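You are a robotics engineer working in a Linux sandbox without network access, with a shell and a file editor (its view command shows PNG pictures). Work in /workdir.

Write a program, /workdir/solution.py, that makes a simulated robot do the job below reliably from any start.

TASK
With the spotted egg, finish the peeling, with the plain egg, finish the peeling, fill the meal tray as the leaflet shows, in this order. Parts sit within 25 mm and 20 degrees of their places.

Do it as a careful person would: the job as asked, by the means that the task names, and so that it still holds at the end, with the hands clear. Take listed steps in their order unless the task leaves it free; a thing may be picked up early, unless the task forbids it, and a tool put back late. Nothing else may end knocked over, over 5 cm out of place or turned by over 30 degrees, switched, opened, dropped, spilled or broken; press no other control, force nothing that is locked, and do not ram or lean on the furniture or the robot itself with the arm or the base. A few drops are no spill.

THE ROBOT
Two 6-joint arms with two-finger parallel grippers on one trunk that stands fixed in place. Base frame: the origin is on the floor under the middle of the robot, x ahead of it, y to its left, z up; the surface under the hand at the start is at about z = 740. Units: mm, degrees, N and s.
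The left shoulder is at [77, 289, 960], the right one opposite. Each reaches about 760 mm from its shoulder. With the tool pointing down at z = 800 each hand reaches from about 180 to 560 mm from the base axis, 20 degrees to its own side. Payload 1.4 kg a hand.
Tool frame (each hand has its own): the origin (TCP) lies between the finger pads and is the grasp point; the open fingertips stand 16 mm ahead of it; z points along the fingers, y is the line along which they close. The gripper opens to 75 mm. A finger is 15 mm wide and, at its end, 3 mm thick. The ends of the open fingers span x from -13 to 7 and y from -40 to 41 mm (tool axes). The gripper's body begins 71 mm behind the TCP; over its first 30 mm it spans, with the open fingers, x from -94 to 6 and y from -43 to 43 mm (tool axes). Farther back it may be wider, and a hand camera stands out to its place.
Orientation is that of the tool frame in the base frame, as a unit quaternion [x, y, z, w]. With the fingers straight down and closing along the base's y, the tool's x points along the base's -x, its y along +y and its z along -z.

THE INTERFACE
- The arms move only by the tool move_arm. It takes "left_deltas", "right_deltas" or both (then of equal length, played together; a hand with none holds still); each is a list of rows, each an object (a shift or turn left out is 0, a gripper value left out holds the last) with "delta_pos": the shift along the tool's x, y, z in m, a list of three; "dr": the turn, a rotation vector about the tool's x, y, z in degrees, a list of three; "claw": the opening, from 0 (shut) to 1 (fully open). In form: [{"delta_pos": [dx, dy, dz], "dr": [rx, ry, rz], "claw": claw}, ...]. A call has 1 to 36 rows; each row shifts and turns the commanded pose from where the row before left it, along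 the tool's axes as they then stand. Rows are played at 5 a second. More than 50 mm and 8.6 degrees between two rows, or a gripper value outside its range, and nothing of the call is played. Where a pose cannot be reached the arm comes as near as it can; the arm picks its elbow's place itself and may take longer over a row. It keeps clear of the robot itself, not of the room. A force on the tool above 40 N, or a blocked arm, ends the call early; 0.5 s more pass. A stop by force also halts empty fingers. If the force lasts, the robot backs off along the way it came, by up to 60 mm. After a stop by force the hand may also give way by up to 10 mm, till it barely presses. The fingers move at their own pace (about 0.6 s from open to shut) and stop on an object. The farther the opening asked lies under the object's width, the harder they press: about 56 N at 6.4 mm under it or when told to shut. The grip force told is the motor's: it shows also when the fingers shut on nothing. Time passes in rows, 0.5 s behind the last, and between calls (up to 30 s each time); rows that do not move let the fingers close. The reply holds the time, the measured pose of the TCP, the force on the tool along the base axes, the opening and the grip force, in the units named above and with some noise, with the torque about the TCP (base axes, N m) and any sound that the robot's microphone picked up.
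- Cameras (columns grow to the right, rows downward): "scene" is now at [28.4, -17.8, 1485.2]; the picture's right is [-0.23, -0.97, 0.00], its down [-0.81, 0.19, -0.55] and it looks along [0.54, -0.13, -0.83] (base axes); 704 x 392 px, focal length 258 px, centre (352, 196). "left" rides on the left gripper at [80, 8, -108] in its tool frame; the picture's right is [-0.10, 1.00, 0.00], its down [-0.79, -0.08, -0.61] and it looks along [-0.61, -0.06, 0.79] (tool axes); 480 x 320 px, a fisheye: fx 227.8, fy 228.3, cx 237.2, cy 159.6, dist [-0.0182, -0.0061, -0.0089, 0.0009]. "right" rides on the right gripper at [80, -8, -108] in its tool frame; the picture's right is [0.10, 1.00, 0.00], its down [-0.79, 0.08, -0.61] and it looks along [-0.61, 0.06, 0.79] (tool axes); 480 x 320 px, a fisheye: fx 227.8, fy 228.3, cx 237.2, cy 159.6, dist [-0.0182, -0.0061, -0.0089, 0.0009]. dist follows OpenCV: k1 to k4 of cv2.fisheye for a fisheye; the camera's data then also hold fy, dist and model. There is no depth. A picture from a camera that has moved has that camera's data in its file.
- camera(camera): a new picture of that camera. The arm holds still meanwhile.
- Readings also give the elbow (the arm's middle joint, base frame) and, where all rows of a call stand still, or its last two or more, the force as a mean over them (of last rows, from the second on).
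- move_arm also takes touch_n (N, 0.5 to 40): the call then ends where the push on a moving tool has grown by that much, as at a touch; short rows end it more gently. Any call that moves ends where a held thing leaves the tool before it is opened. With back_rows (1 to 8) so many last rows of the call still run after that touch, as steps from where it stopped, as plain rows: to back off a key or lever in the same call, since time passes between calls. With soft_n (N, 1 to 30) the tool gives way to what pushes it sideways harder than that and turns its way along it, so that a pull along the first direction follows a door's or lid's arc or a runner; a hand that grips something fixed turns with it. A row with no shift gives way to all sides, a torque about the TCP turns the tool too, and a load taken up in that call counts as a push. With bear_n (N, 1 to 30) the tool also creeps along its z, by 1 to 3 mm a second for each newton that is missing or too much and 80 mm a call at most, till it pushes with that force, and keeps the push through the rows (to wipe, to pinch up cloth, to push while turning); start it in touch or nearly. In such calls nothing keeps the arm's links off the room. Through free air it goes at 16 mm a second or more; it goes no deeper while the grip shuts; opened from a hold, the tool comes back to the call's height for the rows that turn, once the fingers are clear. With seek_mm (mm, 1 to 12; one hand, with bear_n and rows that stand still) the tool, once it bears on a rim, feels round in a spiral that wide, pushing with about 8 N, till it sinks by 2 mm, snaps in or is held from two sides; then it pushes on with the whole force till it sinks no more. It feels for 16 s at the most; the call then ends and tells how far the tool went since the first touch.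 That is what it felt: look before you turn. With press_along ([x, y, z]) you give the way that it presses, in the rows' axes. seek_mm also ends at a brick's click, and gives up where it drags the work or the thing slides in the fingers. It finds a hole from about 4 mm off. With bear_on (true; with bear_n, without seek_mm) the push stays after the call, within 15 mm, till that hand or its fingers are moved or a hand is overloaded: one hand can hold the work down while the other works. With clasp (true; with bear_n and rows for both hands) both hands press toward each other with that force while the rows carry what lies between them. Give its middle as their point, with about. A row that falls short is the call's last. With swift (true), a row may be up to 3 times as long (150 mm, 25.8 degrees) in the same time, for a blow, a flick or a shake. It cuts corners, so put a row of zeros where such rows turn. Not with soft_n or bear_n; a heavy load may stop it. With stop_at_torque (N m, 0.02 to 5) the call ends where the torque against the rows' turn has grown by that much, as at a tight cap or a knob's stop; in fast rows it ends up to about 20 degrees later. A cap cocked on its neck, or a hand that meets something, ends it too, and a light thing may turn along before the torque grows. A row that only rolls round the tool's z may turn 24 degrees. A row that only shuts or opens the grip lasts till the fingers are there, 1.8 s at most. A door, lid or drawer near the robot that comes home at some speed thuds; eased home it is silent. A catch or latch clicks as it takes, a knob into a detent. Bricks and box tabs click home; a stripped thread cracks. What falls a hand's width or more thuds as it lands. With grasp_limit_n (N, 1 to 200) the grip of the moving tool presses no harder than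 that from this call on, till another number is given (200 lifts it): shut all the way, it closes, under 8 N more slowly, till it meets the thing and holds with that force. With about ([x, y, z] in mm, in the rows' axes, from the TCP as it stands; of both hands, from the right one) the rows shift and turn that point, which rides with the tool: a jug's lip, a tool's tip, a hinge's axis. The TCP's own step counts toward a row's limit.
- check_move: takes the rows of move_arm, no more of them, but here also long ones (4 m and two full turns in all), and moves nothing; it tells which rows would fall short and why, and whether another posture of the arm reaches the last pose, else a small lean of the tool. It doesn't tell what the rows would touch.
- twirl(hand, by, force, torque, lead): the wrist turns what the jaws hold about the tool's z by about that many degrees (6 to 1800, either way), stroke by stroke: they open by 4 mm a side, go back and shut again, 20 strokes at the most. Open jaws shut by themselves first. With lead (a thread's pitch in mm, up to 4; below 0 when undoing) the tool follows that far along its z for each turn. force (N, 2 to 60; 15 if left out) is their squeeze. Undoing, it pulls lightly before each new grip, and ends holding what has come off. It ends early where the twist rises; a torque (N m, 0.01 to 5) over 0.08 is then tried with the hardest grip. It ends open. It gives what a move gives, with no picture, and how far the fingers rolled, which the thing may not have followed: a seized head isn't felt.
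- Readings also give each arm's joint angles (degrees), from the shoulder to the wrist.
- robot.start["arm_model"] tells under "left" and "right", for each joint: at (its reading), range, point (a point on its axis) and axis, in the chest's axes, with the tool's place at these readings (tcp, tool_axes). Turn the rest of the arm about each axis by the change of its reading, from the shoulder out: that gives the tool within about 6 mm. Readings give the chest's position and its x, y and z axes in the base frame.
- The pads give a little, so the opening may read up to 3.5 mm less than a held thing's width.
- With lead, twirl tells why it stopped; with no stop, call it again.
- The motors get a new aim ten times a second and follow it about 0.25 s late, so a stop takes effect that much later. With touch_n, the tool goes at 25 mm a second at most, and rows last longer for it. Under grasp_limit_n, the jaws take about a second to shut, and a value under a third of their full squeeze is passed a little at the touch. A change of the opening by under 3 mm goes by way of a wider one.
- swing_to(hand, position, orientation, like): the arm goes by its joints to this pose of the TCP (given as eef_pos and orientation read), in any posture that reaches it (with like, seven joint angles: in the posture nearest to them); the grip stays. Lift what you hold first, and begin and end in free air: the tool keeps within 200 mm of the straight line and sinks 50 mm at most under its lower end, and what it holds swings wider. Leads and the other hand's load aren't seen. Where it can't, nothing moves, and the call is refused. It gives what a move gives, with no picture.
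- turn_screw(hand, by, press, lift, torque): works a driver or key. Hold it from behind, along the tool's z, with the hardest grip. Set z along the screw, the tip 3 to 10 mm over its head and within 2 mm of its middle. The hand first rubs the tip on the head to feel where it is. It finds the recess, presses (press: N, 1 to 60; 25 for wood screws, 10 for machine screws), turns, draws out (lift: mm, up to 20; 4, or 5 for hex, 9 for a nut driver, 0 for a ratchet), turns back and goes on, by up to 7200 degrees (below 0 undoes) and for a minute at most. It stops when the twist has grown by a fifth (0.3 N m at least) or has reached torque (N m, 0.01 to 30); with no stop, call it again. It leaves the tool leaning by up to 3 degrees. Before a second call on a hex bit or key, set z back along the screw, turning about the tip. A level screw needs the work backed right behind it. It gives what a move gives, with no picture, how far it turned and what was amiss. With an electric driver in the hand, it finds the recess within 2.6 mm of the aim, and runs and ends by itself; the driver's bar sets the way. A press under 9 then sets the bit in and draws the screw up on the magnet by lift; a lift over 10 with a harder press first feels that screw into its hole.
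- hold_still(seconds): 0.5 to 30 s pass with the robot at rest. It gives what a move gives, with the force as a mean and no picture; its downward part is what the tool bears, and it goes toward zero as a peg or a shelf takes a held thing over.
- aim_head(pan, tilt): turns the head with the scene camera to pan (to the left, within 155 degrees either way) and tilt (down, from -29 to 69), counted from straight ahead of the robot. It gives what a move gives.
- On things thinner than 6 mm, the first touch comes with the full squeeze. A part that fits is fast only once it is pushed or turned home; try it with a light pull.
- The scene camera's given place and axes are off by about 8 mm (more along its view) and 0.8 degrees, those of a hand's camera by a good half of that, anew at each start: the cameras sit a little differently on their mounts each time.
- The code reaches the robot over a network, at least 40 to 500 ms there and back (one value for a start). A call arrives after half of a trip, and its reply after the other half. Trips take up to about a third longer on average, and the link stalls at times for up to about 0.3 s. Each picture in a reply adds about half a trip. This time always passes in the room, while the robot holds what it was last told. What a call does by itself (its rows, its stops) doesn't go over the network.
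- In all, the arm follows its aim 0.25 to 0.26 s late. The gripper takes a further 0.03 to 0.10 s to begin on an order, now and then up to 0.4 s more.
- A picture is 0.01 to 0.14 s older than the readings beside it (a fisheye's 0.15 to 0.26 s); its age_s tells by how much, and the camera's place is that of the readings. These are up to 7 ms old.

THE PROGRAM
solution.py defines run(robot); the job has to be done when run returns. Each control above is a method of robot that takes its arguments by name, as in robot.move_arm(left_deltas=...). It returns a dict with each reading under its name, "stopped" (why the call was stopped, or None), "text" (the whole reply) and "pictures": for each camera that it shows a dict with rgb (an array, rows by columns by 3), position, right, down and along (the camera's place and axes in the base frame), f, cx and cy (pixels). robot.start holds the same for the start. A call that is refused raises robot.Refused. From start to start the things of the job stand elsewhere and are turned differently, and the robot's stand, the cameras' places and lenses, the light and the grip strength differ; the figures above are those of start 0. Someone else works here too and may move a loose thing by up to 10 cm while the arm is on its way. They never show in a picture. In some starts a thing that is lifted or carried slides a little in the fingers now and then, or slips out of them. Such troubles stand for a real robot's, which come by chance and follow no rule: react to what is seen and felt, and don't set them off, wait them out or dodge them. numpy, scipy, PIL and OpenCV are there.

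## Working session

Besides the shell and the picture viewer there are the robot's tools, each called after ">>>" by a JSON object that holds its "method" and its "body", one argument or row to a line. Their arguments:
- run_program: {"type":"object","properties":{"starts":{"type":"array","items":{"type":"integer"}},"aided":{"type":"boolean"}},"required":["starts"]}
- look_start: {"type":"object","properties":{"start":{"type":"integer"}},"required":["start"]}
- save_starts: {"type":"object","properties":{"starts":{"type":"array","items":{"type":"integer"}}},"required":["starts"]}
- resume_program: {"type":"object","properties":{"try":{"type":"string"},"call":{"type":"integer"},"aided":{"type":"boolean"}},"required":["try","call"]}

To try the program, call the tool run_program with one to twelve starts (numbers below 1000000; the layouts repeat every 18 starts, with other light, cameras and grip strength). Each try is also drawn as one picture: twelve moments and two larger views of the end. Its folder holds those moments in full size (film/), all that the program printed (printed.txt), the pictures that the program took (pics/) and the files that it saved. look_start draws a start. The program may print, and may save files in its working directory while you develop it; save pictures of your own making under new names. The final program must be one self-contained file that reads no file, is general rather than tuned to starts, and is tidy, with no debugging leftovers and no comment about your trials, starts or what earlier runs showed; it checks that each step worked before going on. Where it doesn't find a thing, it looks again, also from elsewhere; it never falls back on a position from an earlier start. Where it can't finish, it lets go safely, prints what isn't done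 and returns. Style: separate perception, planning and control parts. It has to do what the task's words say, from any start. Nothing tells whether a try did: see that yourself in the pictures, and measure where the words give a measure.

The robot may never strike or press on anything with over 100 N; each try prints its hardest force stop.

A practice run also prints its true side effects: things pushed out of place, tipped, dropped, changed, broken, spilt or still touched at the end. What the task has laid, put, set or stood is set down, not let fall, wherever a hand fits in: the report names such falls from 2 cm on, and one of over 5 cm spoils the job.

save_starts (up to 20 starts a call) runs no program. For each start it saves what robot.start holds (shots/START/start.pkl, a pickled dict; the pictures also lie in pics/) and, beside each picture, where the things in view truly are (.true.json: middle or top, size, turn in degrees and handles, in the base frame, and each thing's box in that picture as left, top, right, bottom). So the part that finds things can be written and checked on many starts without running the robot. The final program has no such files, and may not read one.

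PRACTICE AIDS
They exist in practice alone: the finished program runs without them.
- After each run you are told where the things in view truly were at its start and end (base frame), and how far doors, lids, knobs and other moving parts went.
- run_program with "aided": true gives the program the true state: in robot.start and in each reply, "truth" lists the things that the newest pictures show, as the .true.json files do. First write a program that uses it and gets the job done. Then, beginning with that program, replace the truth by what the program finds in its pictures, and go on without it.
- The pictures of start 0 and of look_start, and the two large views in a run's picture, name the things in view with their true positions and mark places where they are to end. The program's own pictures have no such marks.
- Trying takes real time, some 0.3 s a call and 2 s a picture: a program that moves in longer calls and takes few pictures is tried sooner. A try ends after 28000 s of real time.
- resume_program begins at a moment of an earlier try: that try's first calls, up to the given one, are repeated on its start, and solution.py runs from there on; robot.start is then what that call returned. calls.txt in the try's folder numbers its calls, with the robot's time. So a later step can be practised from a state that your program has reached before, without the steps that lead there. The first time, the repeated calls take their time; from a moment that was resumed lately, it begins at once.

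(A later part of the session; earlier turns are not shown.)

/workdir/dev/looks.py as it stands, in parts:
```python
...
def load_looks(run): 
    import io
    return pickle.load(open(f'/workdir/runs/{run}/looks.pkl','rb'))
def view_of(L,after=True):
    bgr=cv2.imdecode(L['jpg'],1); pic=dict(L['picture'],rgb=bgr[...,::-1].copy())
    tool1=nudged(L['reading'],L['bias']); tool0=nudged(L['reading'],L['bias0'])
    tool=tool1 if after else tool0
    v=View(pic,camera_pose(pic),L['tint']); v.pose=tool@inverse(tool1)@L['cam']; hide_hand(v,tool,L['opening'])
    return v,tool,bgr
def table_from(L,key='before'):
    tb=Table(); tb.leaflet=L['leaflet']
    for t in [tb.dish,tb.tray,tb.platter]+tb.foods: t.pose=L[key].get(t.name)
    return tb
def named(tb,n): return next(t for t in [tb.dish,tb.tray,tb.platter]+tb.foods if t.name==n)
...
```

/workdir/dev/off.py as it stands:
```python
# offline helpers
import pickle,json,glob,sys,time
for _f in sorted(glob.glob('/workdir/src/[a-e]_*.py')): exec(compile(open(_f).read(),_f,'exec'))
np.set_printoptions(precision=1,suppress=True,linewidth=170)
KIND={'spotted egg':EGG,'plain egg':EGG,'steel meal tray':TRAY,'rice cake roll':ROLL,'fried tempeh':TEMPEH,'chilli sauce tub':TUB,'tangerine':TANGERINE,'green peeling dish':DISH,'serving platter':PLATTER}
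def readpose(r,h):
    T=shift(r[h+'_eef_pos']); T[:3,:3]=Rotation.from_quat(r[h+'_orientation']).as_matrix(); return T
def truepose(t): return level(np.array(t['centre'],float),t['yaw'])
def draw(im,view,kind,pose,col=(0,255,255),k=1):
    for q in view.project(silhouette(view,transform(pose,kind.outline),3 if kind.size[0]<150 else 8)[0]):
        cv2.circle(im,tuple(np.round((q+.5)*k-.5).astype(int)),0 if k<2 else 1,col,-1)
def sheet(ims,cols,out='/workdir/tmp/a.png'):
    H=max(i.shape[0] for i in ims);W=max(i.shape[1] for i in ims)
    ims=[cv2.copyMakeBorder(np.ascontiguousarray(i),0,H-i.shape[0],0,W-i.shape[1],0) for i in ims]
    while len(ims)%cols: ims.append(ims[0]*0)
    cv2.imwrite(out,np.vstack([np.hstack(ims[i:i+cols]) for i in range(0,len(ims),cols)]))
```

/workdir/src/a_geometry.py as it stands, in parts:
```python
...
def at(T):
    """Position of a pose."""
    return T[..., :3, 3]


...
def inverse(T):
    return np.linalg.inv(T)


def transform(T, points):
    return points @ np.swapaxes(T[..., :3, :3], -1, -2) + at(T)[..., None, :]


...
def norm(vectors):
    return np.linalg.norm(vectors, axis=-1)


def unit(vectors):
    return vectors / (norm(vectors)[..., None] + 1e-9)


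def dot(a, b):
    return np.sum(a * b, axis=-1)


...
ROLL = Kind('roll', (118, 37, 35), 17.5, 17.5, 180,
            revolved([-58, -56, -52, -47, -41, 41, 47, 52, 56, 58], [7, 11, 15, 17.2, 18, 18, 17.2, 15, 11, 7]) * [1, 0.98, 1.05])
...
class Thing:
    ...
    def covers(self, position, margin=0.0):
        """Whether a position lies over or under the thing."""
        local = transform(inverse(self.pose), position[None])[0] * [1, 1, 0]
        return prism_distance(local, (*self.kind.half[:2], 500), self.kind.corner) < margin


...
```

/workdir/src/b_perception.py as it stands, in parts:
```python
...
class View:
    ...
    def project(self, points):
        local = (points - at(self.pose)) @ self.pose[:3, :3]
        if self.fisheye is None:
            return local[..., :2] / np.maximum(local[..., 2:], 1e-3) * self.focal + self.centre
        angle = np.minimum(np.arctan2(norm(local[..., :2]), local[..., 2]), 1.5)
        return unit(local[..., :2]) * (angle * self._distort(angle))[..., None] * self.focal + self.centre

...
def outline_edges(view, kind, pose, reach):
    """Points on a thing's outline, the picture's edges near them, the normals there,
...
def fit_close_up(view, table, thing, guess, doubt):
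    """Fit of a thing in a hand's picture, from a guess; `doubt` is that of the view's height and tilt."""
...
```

View /workdir/tmp/a.png

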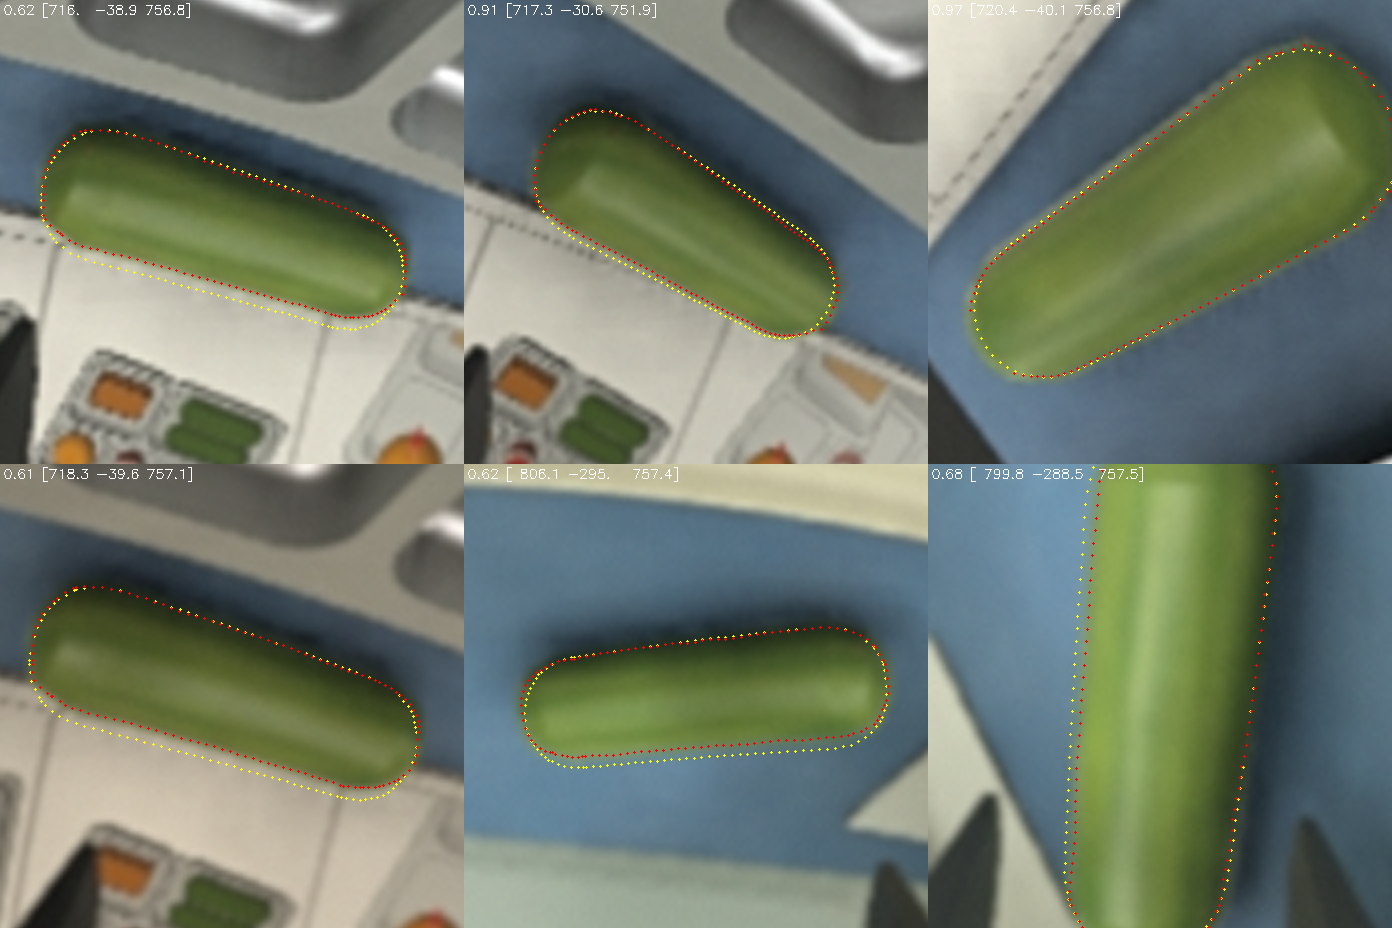

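```bash
cd /workdir && cat > tmp/t7.py <<'EOF'
exec(open('/workdir/dev/looks.py').read())
rows=[]
for d in sorted(glob.glob('/workdir/runs/02[5-9]_*'))+sorted(glob.glob('/workdir/runs/03*')):
    run=d.split('/')[-1]
    try: Ls=load_looks(run)
    except Exception: continue
    for i,L in enumerate(Ls):
        for n in ('first roll','second roll'):
            if n not in L['shown'] or L['held']: continue
            v,tool,bgr=view_of(L); tb=table_from(L,'after'); t=named(tb,n)
            if tb.tray.covers(at(t.pose)): continue
            q=fit_close_up(v,tb,t,t.pose,(8,1))
            P,E,N,F,V=outline_edges(v,ROLL,q.pose,6)
            if V.mean()<.97: continue
            loc=transform(inverse(q.pose),P); cam=transform(inverse(q.pose),at(v.pose)[None])[0]
            res=dot(E-v.project(P),N)*norm(P-at(v.pose))/v.focal[0]
            ac=unit(np.cross(X,cam)); side=loc@ac; mid=abs(loc[:,0])<40
            a,b=mid&F&(side>0),mid&F&(side<0); e1,e2=F&(loc[:,0]>55),F&(loc[:,0]<-55)
            if min(a.sum(),b.sum())<10 or min(e1.sum(),e2.sum())<2: continue
            hw=(np.median((side+res)[a])+np.median((-side+res)[b]))/2; hl=(np.median(res[e1])+np.median(res[e2]))/2
            rows.append((np.degrees(np.arctan2(abs(cam[1]),cam[2])),hw*58/(58+hl),hw,hl,norm(cam),at(q.pose)[2]-at(t.pose)[2],any(x in L['shown'] for x in('tray','platter')),int(run.split('start')[1])))
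R=np.array(rows); pickle.dump(R,open('/workdir/tmp/rollsec.pkl','wb'))
for a in range(0,80,10):
    s=R[(R[:,0]>=a)&(R[:,0]<a+10)]
    if len(s): print(a,len(s),'hw norm %.2f +- %.2f raw %.2f hl %.2f dist %.0f dz(gauged) %.1f'%(np.median(s[:,1]),s[:,1].std(),np.median(s[:,2]),np.median(s[:,3]),np.median(s[:,4]),np.median(s[s[:,6]>0,5]) if (s[:,6]>0).any() else 0))
EOF
python tmp/t7.py
```

```text
0 17 hw norm 17.48 +- 0.13 raw 17.50 hl 0.04 dist 192 dz(gauged) -0.3
10 9 hw norm 17.29 +- 0.19 raw 17.36 hl 0.12 dist 174 dz(gauged) -1.0
30 5 hw norm 17.36 +- 0.20 raw 17.70 hl 1.14 dist 206 dz(gauged) -2.7
40 7 hw norm 17.22 +- 0.26 raw 17.75 hl 0.60 dist 233 dz(gauged) -1.4
50 6 hw norm 16.84 +- 0.09 raw 17.03 hl 0.70 dist 275 dz(gauged) -4.0
60 3 hw norm 17.01 +- 0.43 raw 17.23 hl 0.76 dist 276 dz(gauged) -4.9
```

```bash
cd /workdir && wc -l src/*.py && ls runs | tail -20 && cat build.sh && ls dev tmp
```

```text
   361 src/a_geometry.py
   754 src/b_perception.py
   631 src/c_planning.py
   234 src/d_control.py
   486 src/e_job.py
  2466 total
027_start1
027_start10
027_start13
027_start17
027_start2
027_start8
028_start20
028_start21
028_start22
028_start23
029_start24
029_start25
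029_start26
029_start27
030_start26
030_start31
030_start32
030_start35
031_start35
031_start53
#!/bin/sh
# build.sh [extra files]: the parts in src/ joined into solution.py
cd /workdir && python - "$@" <<'PY'
import glob,sys
parts=[open(f).read().strip('\n') for f in sorted(glob.glob('src/[a-e]_*.py'))+sys.argv[1:]]
s='\n\n\n'.join(parts)+'\n'; compile(s,'solution.py','exec'); open('solution.py','w').write(s); print(len(s.split('\n')),'lines')
PY
dev:
biasdata.py
boxpose.py
brief.sh
cal.py
crops.py
dish.py
drawplan.py
e1.py
e2.py
e3.py
e4.py
e5.py
e6.py
e7.py
e8.py
ed.py
eggbench.py
eggdata.py
eggstat.py
eggtex.py
eggtex2.py
eggtex3.py
eggview.py
far.py
fk.py
kin.py
layouts.py
lib0.py
looks.py
missed.py
mont.py
multi.py
off.py
peelonly.py
peelplan.py
per0.py
pick.py
plan.py
replay.py
rollonly.py
scoreplot.py
scores.py
serveonly.py
serveplan.py
shots.py
state.py
trace.py
traybench.py
traybench.sh
trayerr.py
trayshow.py
tubbench.py
tubshow.py
x1.py

tmp:
a.png
b.png
b1.py
b2.py
b3.py
b4.py
b5.py
b6.py
bias.pkl
bias.py
bias2.py
cmp_tub.py
e1.py
e2.py
e3.py
e4.py
e5.py
e6.py
edit.py
eggdata.pkl
eggitems.pkl
eggstat.pkl
eggtex.pkl
fits.pkl
looks_old.py
m0.png
m1.png
mont.py
o0
o1
o1.txt
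o2.txt
off_old.py
p1
p1.txt
p2
p2.txt
pan.png
reachmap.py
rollsec.pkl
sc.py
scores.pkl
sol_old.py
sp1.txt
sp2.txt
src_019
src_021
src_024
src_025
src_028
src_029
t.py
t1.py
t1_0.pkl
t1_1.pkl
t2.py
t3.py
t4.py
t5.py
t6.py
t7.py
tray_a_0.pkl
tray_a_1.pkl
tray_b_0.pkl
tray_b_1.pkl
tray_c_0.pkl
tray_c_1.pkl
tray_old_0.pkl
tray_old_1.pkl
tub.py
tub_new.pkl
tub_old.pkl
tubbench_old.py
```

```bash
cd /workdir && cat src/a_geometry.py
```

```text
"""Peel two eggs in their dish, then fill the meal tray as its leaflet shows.

Units are mm, degrees, N and s. A pose is a 4 x 4 matrix in the base frame;
most functions also take stacks of poses.
"""
from contextlib import suppress
from copy import copy
from dataclasses import dataclass, replace
from functools import cached_property

import cv2
import numpy as np
from scipy.ndimage import map_coordinates
from scipy.optimize import least_squares, linear_sum_assignment
from scipy.spatial.transform import Rotation

# ======================================================================
# Geometry
# ======================================================================

X, Y, Z = np.eye(3)


def turn(axis, degrees):
    """Pose that turns about an axis through the origin."""
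    vector = np.asarray(degrees, float)[..., None] * axis
    T = np.zeros(vector.shape[:-1] + (4, 4))
    R = Rotation.from_rotvec(vector.reshape(-1, 3), degrees=True).as_matrix()
    T[..., :3, :3] = R.reshape(vector.shape[:-1] + (3, 3))
    T[..., 3, 3] = 1
    return T


def shift(offset):
    """Pose that only shifts."""
    offset = np.asarray(offset, float)
    T = np.tile(np.eye(4), offset.shape[:-1] + (1, 1))
    T[..., :3, 3] = offset
    return T


def at(T):
    """Position of a pose."""
    return T[..., :3, 3]


def attitude(T):
    """The pose without its position."""
    return shift(-at(T)) @ T


def inverse(T):
    return np.linalg.inv(T)


def transform(T, points):
    return points @ np.swapaxes(T[..., :3, :3], -1, -2) + at(T)[..., None, :]


def nudged(T, step):
    """The pose shifted by step[:3] and turned about its own origin by step[3:] (base axes)."""
    return shift(at(T) + step[..., :3]) @ turn(step[..., 3:], 1.0) @ attitude(T)


def step_between(A, B):
    """The step for which nudged(A, step) is B."""
    rotation = Rotation.from_matrix(B[:3, :3] @ A[:3, :3].T).as_rotvec(degrees=True)
    return np.r_[at(B) - at(A), rotation]


def angle_between(A, B):
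    return np.degrees(np.arccos(np.clip((np.sum(A[..., :3, :3] * B[..., :3, :3], (-1, -2)) - 1) / 2, -1, 1)))


def yaw_of(T):
    return np.degrees(np.arctan2(T[..., 1, 0], T[..., 0, 0]))


def level(position, yaw):
    """Pose of a thing that lies level."""
    return shift(position) @ turn(Z, yaw)


def levelled(T):
    """The pose without its slant."""
    return level(at(T), yaw_of(T))


def wrap(angle, period=360.0):
    return (angle + period / 2) % period - period / 2


def norm(vectors):
    return np.linalg.norm(vectors, axis=-1)


def unit(vectors):
    return vectors / (norm(vectors)[..., None] + 1e-9)


def dot(a, b):
    return np.sum(a * b, axis=-1)


def ramp(value, zero, one):
    return np.clip((value - zero) / (one - zero), 0, 1)


def combinations(*values):
    """All combinations of the values, as one flat array for each."""
    return [grid.ravel() for grid in np.meshgrid(*values, indexing='ij')]


def tool_attitude(closing, lean=0.0, tilt=0.0):
    """Fingers down and closing along the yaw `closing`; `lean` tips the hand about that
    line toward its camera, and `tilt` takes that line out of the level."""
    return turn(Z, np.asarray(closing) - 90) @ turn(X, tilt) @ turn(Y, 180 - np.asarray(lean))


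def ground_grid(middle, reach, cell):
    """Points on a level grid about `middle`; rows run along x and columns along y."""
    xs, ys = (np.arange(-int(r / cell), int(r / cell) + 1) * cell for r in np.broadcast_to(reach, 2))
    return middle + np.stack(np.meshgrid(xs, ys, [0], indexing='ij'), -1)[:, :, 0]


# ---------------------------------------------------------------- the arms

SIDE = {'left': 1, 'right': -1}
UPPER_ARM, FOREARM, WRIST_LINK, SHOULDER_OFFSET = 264.0, 252.24, 74.0, 20.0
FOREARM_KINK = 13.76
WRIST_IN_TOOL = np.array([-44.0, 0.0, -166.3])
CAMERA_IN_TOOL = np.array([80.0, 0.0, -108.0])
JOINT_LIMITS = np.array([[-140, 140], [-88, 118], [2, 175], [-88, 88], [-88, 88], [-118, 118]], float)
FULL_OPENING = 75.0
FINGERTIP = 16.0


def arm_base(hand):
    return np.array([60.0, 300.0 * SIDE[hand], 960.0])


def azimuth(hand, position):
    offset = position - arm_base(hand)
    return np.degrees(np.arctan2(offset[..., 1], offset[..., 0]))


def joints(hand, T):
    """Joint angles for a tool pose, and the length that the stretched arm would have to spare."""
    wrist = transform(T, WRIST_IN_TOOL[None])[..., 0, :] - arm_base(hand)
    swing = np.arctan2(wrist[..., 1], wrist[..., 0])
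    out = np.stack([np.cos(swing), np.sin(swing), 0 * swing], -1)
    x, z = T[..., :3, 0], T[..., :3, 2]
    pitch = np.arctan2(dot(z, out), -z[..., 2])
    r = dot(wrist, out) - WRIST_LINK * np.sin(pitch) - SHOULDER_OFFSET
    h = wrist[..., 2] + WRIST_LINK * np.cos(pitch)
    d = np.hypot(r, h)

    def corner(a, b, opposite):
        return np.degrees(np.arccos(np.clip((a * a + b * b - opposite ** 2) / (2 * a * b), -1, 1)))

    shoulder = np.degrees(np.arctan2(r, h)) - corner(UPPER_ARM, d, FOREARM)
    elbow = 180 - corner(UPPER_ARM, FOREARM, d) + FOREARM_KINK
    sideways = np.arcsin(np.clip(dot(z, np.cross(Z, out)), -1, 1))
    unrolled = -np.cos(pitch)[..., None] * out - np.sin(pitch)[..., None] * Z
    roll = np.arctan2(dot(x, np.cross(z, unrolled)), dot(x, unrolled))
    q = np.stack([np.degrees(swing), shoulder, elbow, 180 - np.degrees(pitch) - shoulder - elbow,
                  np.degrees(sideways), np.degrees(roll)], -1)
    return q, UPPER_ARM + FOREARM - d


def joint_slopes(hand, T):
    """How a tool's height and its tilt about x and y (rows) change with the arm's height and
    with each joint after the first (columns)."""
    swing, shoulder, elbow, pitch = np.radians(np.moveaxis(joints(hand, T)[0][..., :4, None], -2, 0))
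    out = np.cos(swing) * X + np.sin(swing) * Y
    side, bend = np.cross(Z, out), shoulder + elbow + pitch
    wrist = transform(T, WRIST_IN_TOOL[None])[..., 0, :]
    pivot = arm_base(hand) + SHOULDER_OFFSET * out
    points = [pivot, pivot + UPPER_ARM * np.sin(shoulder) * out, wrist - WRIST_LINK * np.sin(bend) * out, wrist, wrist]
    axes = [side, side, side, np.cos(bend) * out - np.sin(bend) * Z, T[..., :3, 2]]
    slopes = [np.concatenate([np.radians(np.cross(axis, at(T) - point)[..., 2:]), axis[..., :2]], -1)
              for axis, point in zip(axes, points)]
    return np.stack([np.broadcast_to(X, out.shape), *slopes], -1)


def reach_margin(hand, T):
    """How far a tool pose lies inside the arm's reach: the least of mm and degrees to spare."""
    q, spare = joints(hand, T)
    return np.minimum(spare, np.minimum(q - JOINT_LIMITS[:, 0], JOINT_LIMITS[:, 1] - q).min(-1))


# ---------------------------------------------------------------- the things

TABLE_Z = 740.0


def rounded_rectangle(length, width, radius, z):
    angle = np.radians(np.repeat([0, 90, 180, 270], 7) + np.tile(np.linspace(0, 90, 7), 4))
    corners = np.repeat([[1, 1], [-1, 1], [-1, -1], [1, -1]], 7, 0) * [length / 2 - radius, width / 2 - radius]
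    return np.c_[corners + radius * np.c_[np.cos(angle), np.sin(angle)], np.full(len(angle), z)]


def revolved(xs, radii):
    """Points on a body that is round about its x axis."""
    angle = np.radians(np.arange(0, 360, 12))
    return np.vstack([np.c_[np.full(len(angle), x), r * np.cos(angle), r * np.sin(angle)]
                      for x, r in zip(xs, radii)])


def ovoid(size, taper=0.0):
    angle = np.radians(np.linspace(4, 176, 21))
    return revolved(np.cos(angle), np.sin(angle) * (1 - taper * np.cos(angle))) * np.array(size) / 2


@dataclass(frozen=True, eq=False)
class Kind:
    """A sort of thing. Its frame is at its middle, with x along its length."""
    name: str
    size: tuple
    corner: float           # radius of its corners, seen from above
    edge: float             # radius of its upper and lower edges
    period: float           # turn about the vertical after which it looks the same; 0 if round
    outline: np.ndarray     # points whose silhouette has the kind's colour

    @property
    def half(self):
        return np.array(self.size, float) / 2


EGG_TAPER = 0.12
EGG = Kind('egg', (56.5, 44, 44), 22, 22, 360, ovoid((56, 43.4, 43.4), EGG_TAPER))
ROLL = Kind('roll', (118, 37, 35), 17.5, 17.5, 180,
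            revolved([-58, -56, -52, -47, -41, 41, 47, 52, 56, 58], [7, 11, 15, 17.2, 18, 18, 17.2, 15, 11, 7]) * [1, 0.98, 1.05])
TEMPEH = Kind('tempeh', (68, 44, 19), 4, 2, 180,
              np.vstack([rounded_rectangle(69 - cut, 45 - cut, 6, z)
                         for cut, z in ((4, -9.5), (0, -7), (0, 6), (4, 8.5))]))
TUB = Kind('tub', (48, 48, 29), 24, 1, 0, rounded_rectangle(33.4, 33.4, 16.7, 15))
TUB_FROM_SIDE = np.vstack([TUB.outline, rounded_rectangle(42, 42, 21, 10), rounded_rectangle(36, 36, 18, -14.5)])
TANGERINE = Kind('tangerine', (52, 52, 46), 26, 23, 0, ovoid((54, 54, 54)))
DISH = Kind('dish', (210, 180, 30), 36, 0, 180,
            np.vstack([rounded_rectangle(210, 180, 36, 15), rounded_rectangle(186, 156, 25, -15)]))
PLATTER = Kind('platter', (200, 300, 14), 22, 0, 180, rounded_rectangle(200, 300, 22, 7))
TRAY = Kind('tray', (280, 216, 26), 18, 0, 360, rounded_rectangle(280, 216, 18, 13))

# The hollows of each vessel: floor thickness, how far the walls slope in, corner radius,
# and for each hollow its middle x, middle y, length and width at the rim.
HOLLOWS = {DISH: (3.0, 12.0, 33.0, [(0, 0, 204, 174)]),
           PLATTER: (4.0, 4.0, 19.0, [(0, 0, 194, 294)]),
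           TRAY: (3.5, 4.0, 15.0, [(-73.4, 55.7, 110.2, 80.5), (22.5, 55.7, 62.4, 80.5), (95.8, 55.7, 66.3, 80.5),
                                   (-54.4, -45.7, 148.2, 101.7), (78.8, -45.7, 99.7, 101.7)])}

# A grid just above the dish's floor (its own frame), on which loose shell is mapped.
FLOOR_CELL = 2.0
DISH_FLOOR = ground_grid((HOLLOWS[DISH][0] + 3 - DISH.half[2]) * Z, DISH.half[:2] - 12, FLOOR_CELL)

# The leaflet's frame is at the middle of its lower edge, with x pointing behind it.
LEAFLET_WIDTH, LEAFLET_LENGTH, LEAFLET_LEAN = 420.0, 297.0, 27.0

# What the leaflet shows, in its order: thing, kind, x, y and yaw in the tray's frame.
MEAL = (('spotted egg', EGG, -98.0, 55.7, 90.0), ('plain egg', EGG, -48.8, 55.7, 90.0),
        ('first roll', ROLL, -54.4, -22.7, 0.0), ('second roll', ROLL, -54.4, -68.7, 0.0),
        ('tempeh', TEMPEH, 78.8, -45.7, 0.0), ('tub', TUB, 22.5, 55.7, 0.0),
        ('tangerine', TANGERINE, 95.8, 55.7, 0.0))

# An egg's x points to its pointed end and its z to the patch that is already peeled.
# The shell that is left is in four pieces: opposite the patch, on the blunt end, and on both flanks.
UNDERSIDE, CAP, FLANKS = 'underside', 'blunt end', 'flanks'

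# The edge of that shell: degrees round from the patch, and degrees from the pointed end.
SHELL_EDGE = np.array([[-180, 52], [-92, 43], [-55, 48], [-42, 58], [-30, 72], [-38, 103], [-20, 113], [-4, 121],
                       [18, 106], [35, 102], [38, 64], [78, 53], [180, 52]], float)


def on_egg(around, from_tip):
    """Points on an egg (its own frame) and its normals there."""
    around, from_tip = np.radians(around), np.radians(from_tip)
    sphere = np.stack([np.cos(from_tip), np.sin(from_tip) * np.sin(around), np.sin(from_tip) * np.cos(around)], -1)
    return sphere * EGG.half * (1 - EGG_TAPER * sphere[:, :1] * [0, 1, 1]), unit(sphere / EGG.half)


def is_bare(points):
    """Which points on an egg (its own frame) had no shell to begin with."""
    around = np.degrees(np.arctan2(points[:, 1], points[:, 2]))
    from_tip = np.degrees(np.arccos(np.clip(points[:, 0] / EGG.half[0], -1, 1)))
    return from_tip < np.interp(around, np.sort(SHELL_EDGE[:, 0]), SHELL_EDGE[:, 1])


def prism_distance(points, half, corner, edge=0.0):
    """Signed distance to a box with rounded upright corners and rounded upper and lower edges."""
    dx, dy = abs(points[..., 0]) - half[0] + corner, abs(points[..., 1]) - half[1] + corner
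    side = np.hypot(dx.clip(0), dy.clip(0)) + np.minimum(np.maximum(dx, dy), 0) - corner + edge
    dz = abs(points[..., 2]) - half[2] + edge
    return np.hypot(side.clip(0), dz.clip(0)) + np.minimum(np.maximum(side, dz), 0) - edge


def hollow_distance(kind, points, floor=True):
    """Signed distance to the free space inside a vessel (its own frame), which is open upward."""
    thickness, slope, corner, hollows = HOLLOWS[kind]
    inset = slope * ramp(points[..., 2], kind.half[2], thickness - kind.half[2])
    middle_z = thickness - kind.half[2] + 500 if floor else 0
    return np.min([prism_distance(points - [x, y, middle_z], (length / 2 - inset, width / 2 - inset, 500), corner - inset)
                   for x, y, length, width in hollows], 0)


@dataclass(eq=False)
class Thing:
    name: str
    kind: Kind
    pose: np.ndarray = None
    peeled: bool = False
    certainty: float = 0.0      # weight of the views that an egg's attitude rests on

    @property
    def scale(self):
        return 0.96 if self.peeled else 1.0

    def distance(self, points, floor=True):
        """Signed distance from points to the thing's surface; of a vessel, with or without its floor."""
        local = transform(inverse(self.pose), points)
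        outside = prism_distance(local, self.kind.half, self.kind.corner, self.kind.edge)
        if self.kind in HOLLOWS:
            near = outside < 40
            outside[near] = np.maximum(outside[near], -hollow_distance(self.kind, local[near], floor))
        return outside

    def covers(self, position, margin=0.0):
        """Whether a position lies over or under the thing."""
        local = transform(inverse(self.pose), position[None])[0] * [1, 1, 0]
        return prism_distance(local, (*self.kind.half[:2], 500), self.kind.corner) < margin


class Table:
    """What stands on the table, as last seen."""

    def __init__(self):
        self.dish, self.tray, self.platter = (Thing(kind.name, kind) for kind in (DISH, TRAY, PLATTER))
        self.foods = [Thing(name, kind) for name, kind, *_ in MEAL]
        self.everything = [self.dish, self.tray, self.platter, *self.foods]
        self.leaflet = None
        self.litter = np.zeros(DISH_FLOOR.shape[:2])    # 1 where loose shell was last seen on the dish's floor

    @property
    def vessels(self):
        return [vessel for vessel in (self.dish, self.tray, self.platter) if vessel.pose is not None]

    @property
    def things(self):
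        return [thing for thing in self.everything if thing.pose is not None]

    @property
    def eggs(self):
        return [food for food in self.foods if food.kind is EGG]

    def contents(self, thing):
        """The foods that lie in a thing."""
        return [food for food in self.foods if thing in self.vessels and food.pose is not None and thing.covers(at(food.pose))]

    def at_rest(self, kind, position):
        """The position with the height that a thing of this kind has when it lies there."""
        floors = [HOLLOWS[v.kind][0] for v in self.vessels if kind not in HOLLOWS and v.covers(position)]
        return np.r_[position[:2], TABLE_Z + max(floors, default=0) + kind.half[2]]
```

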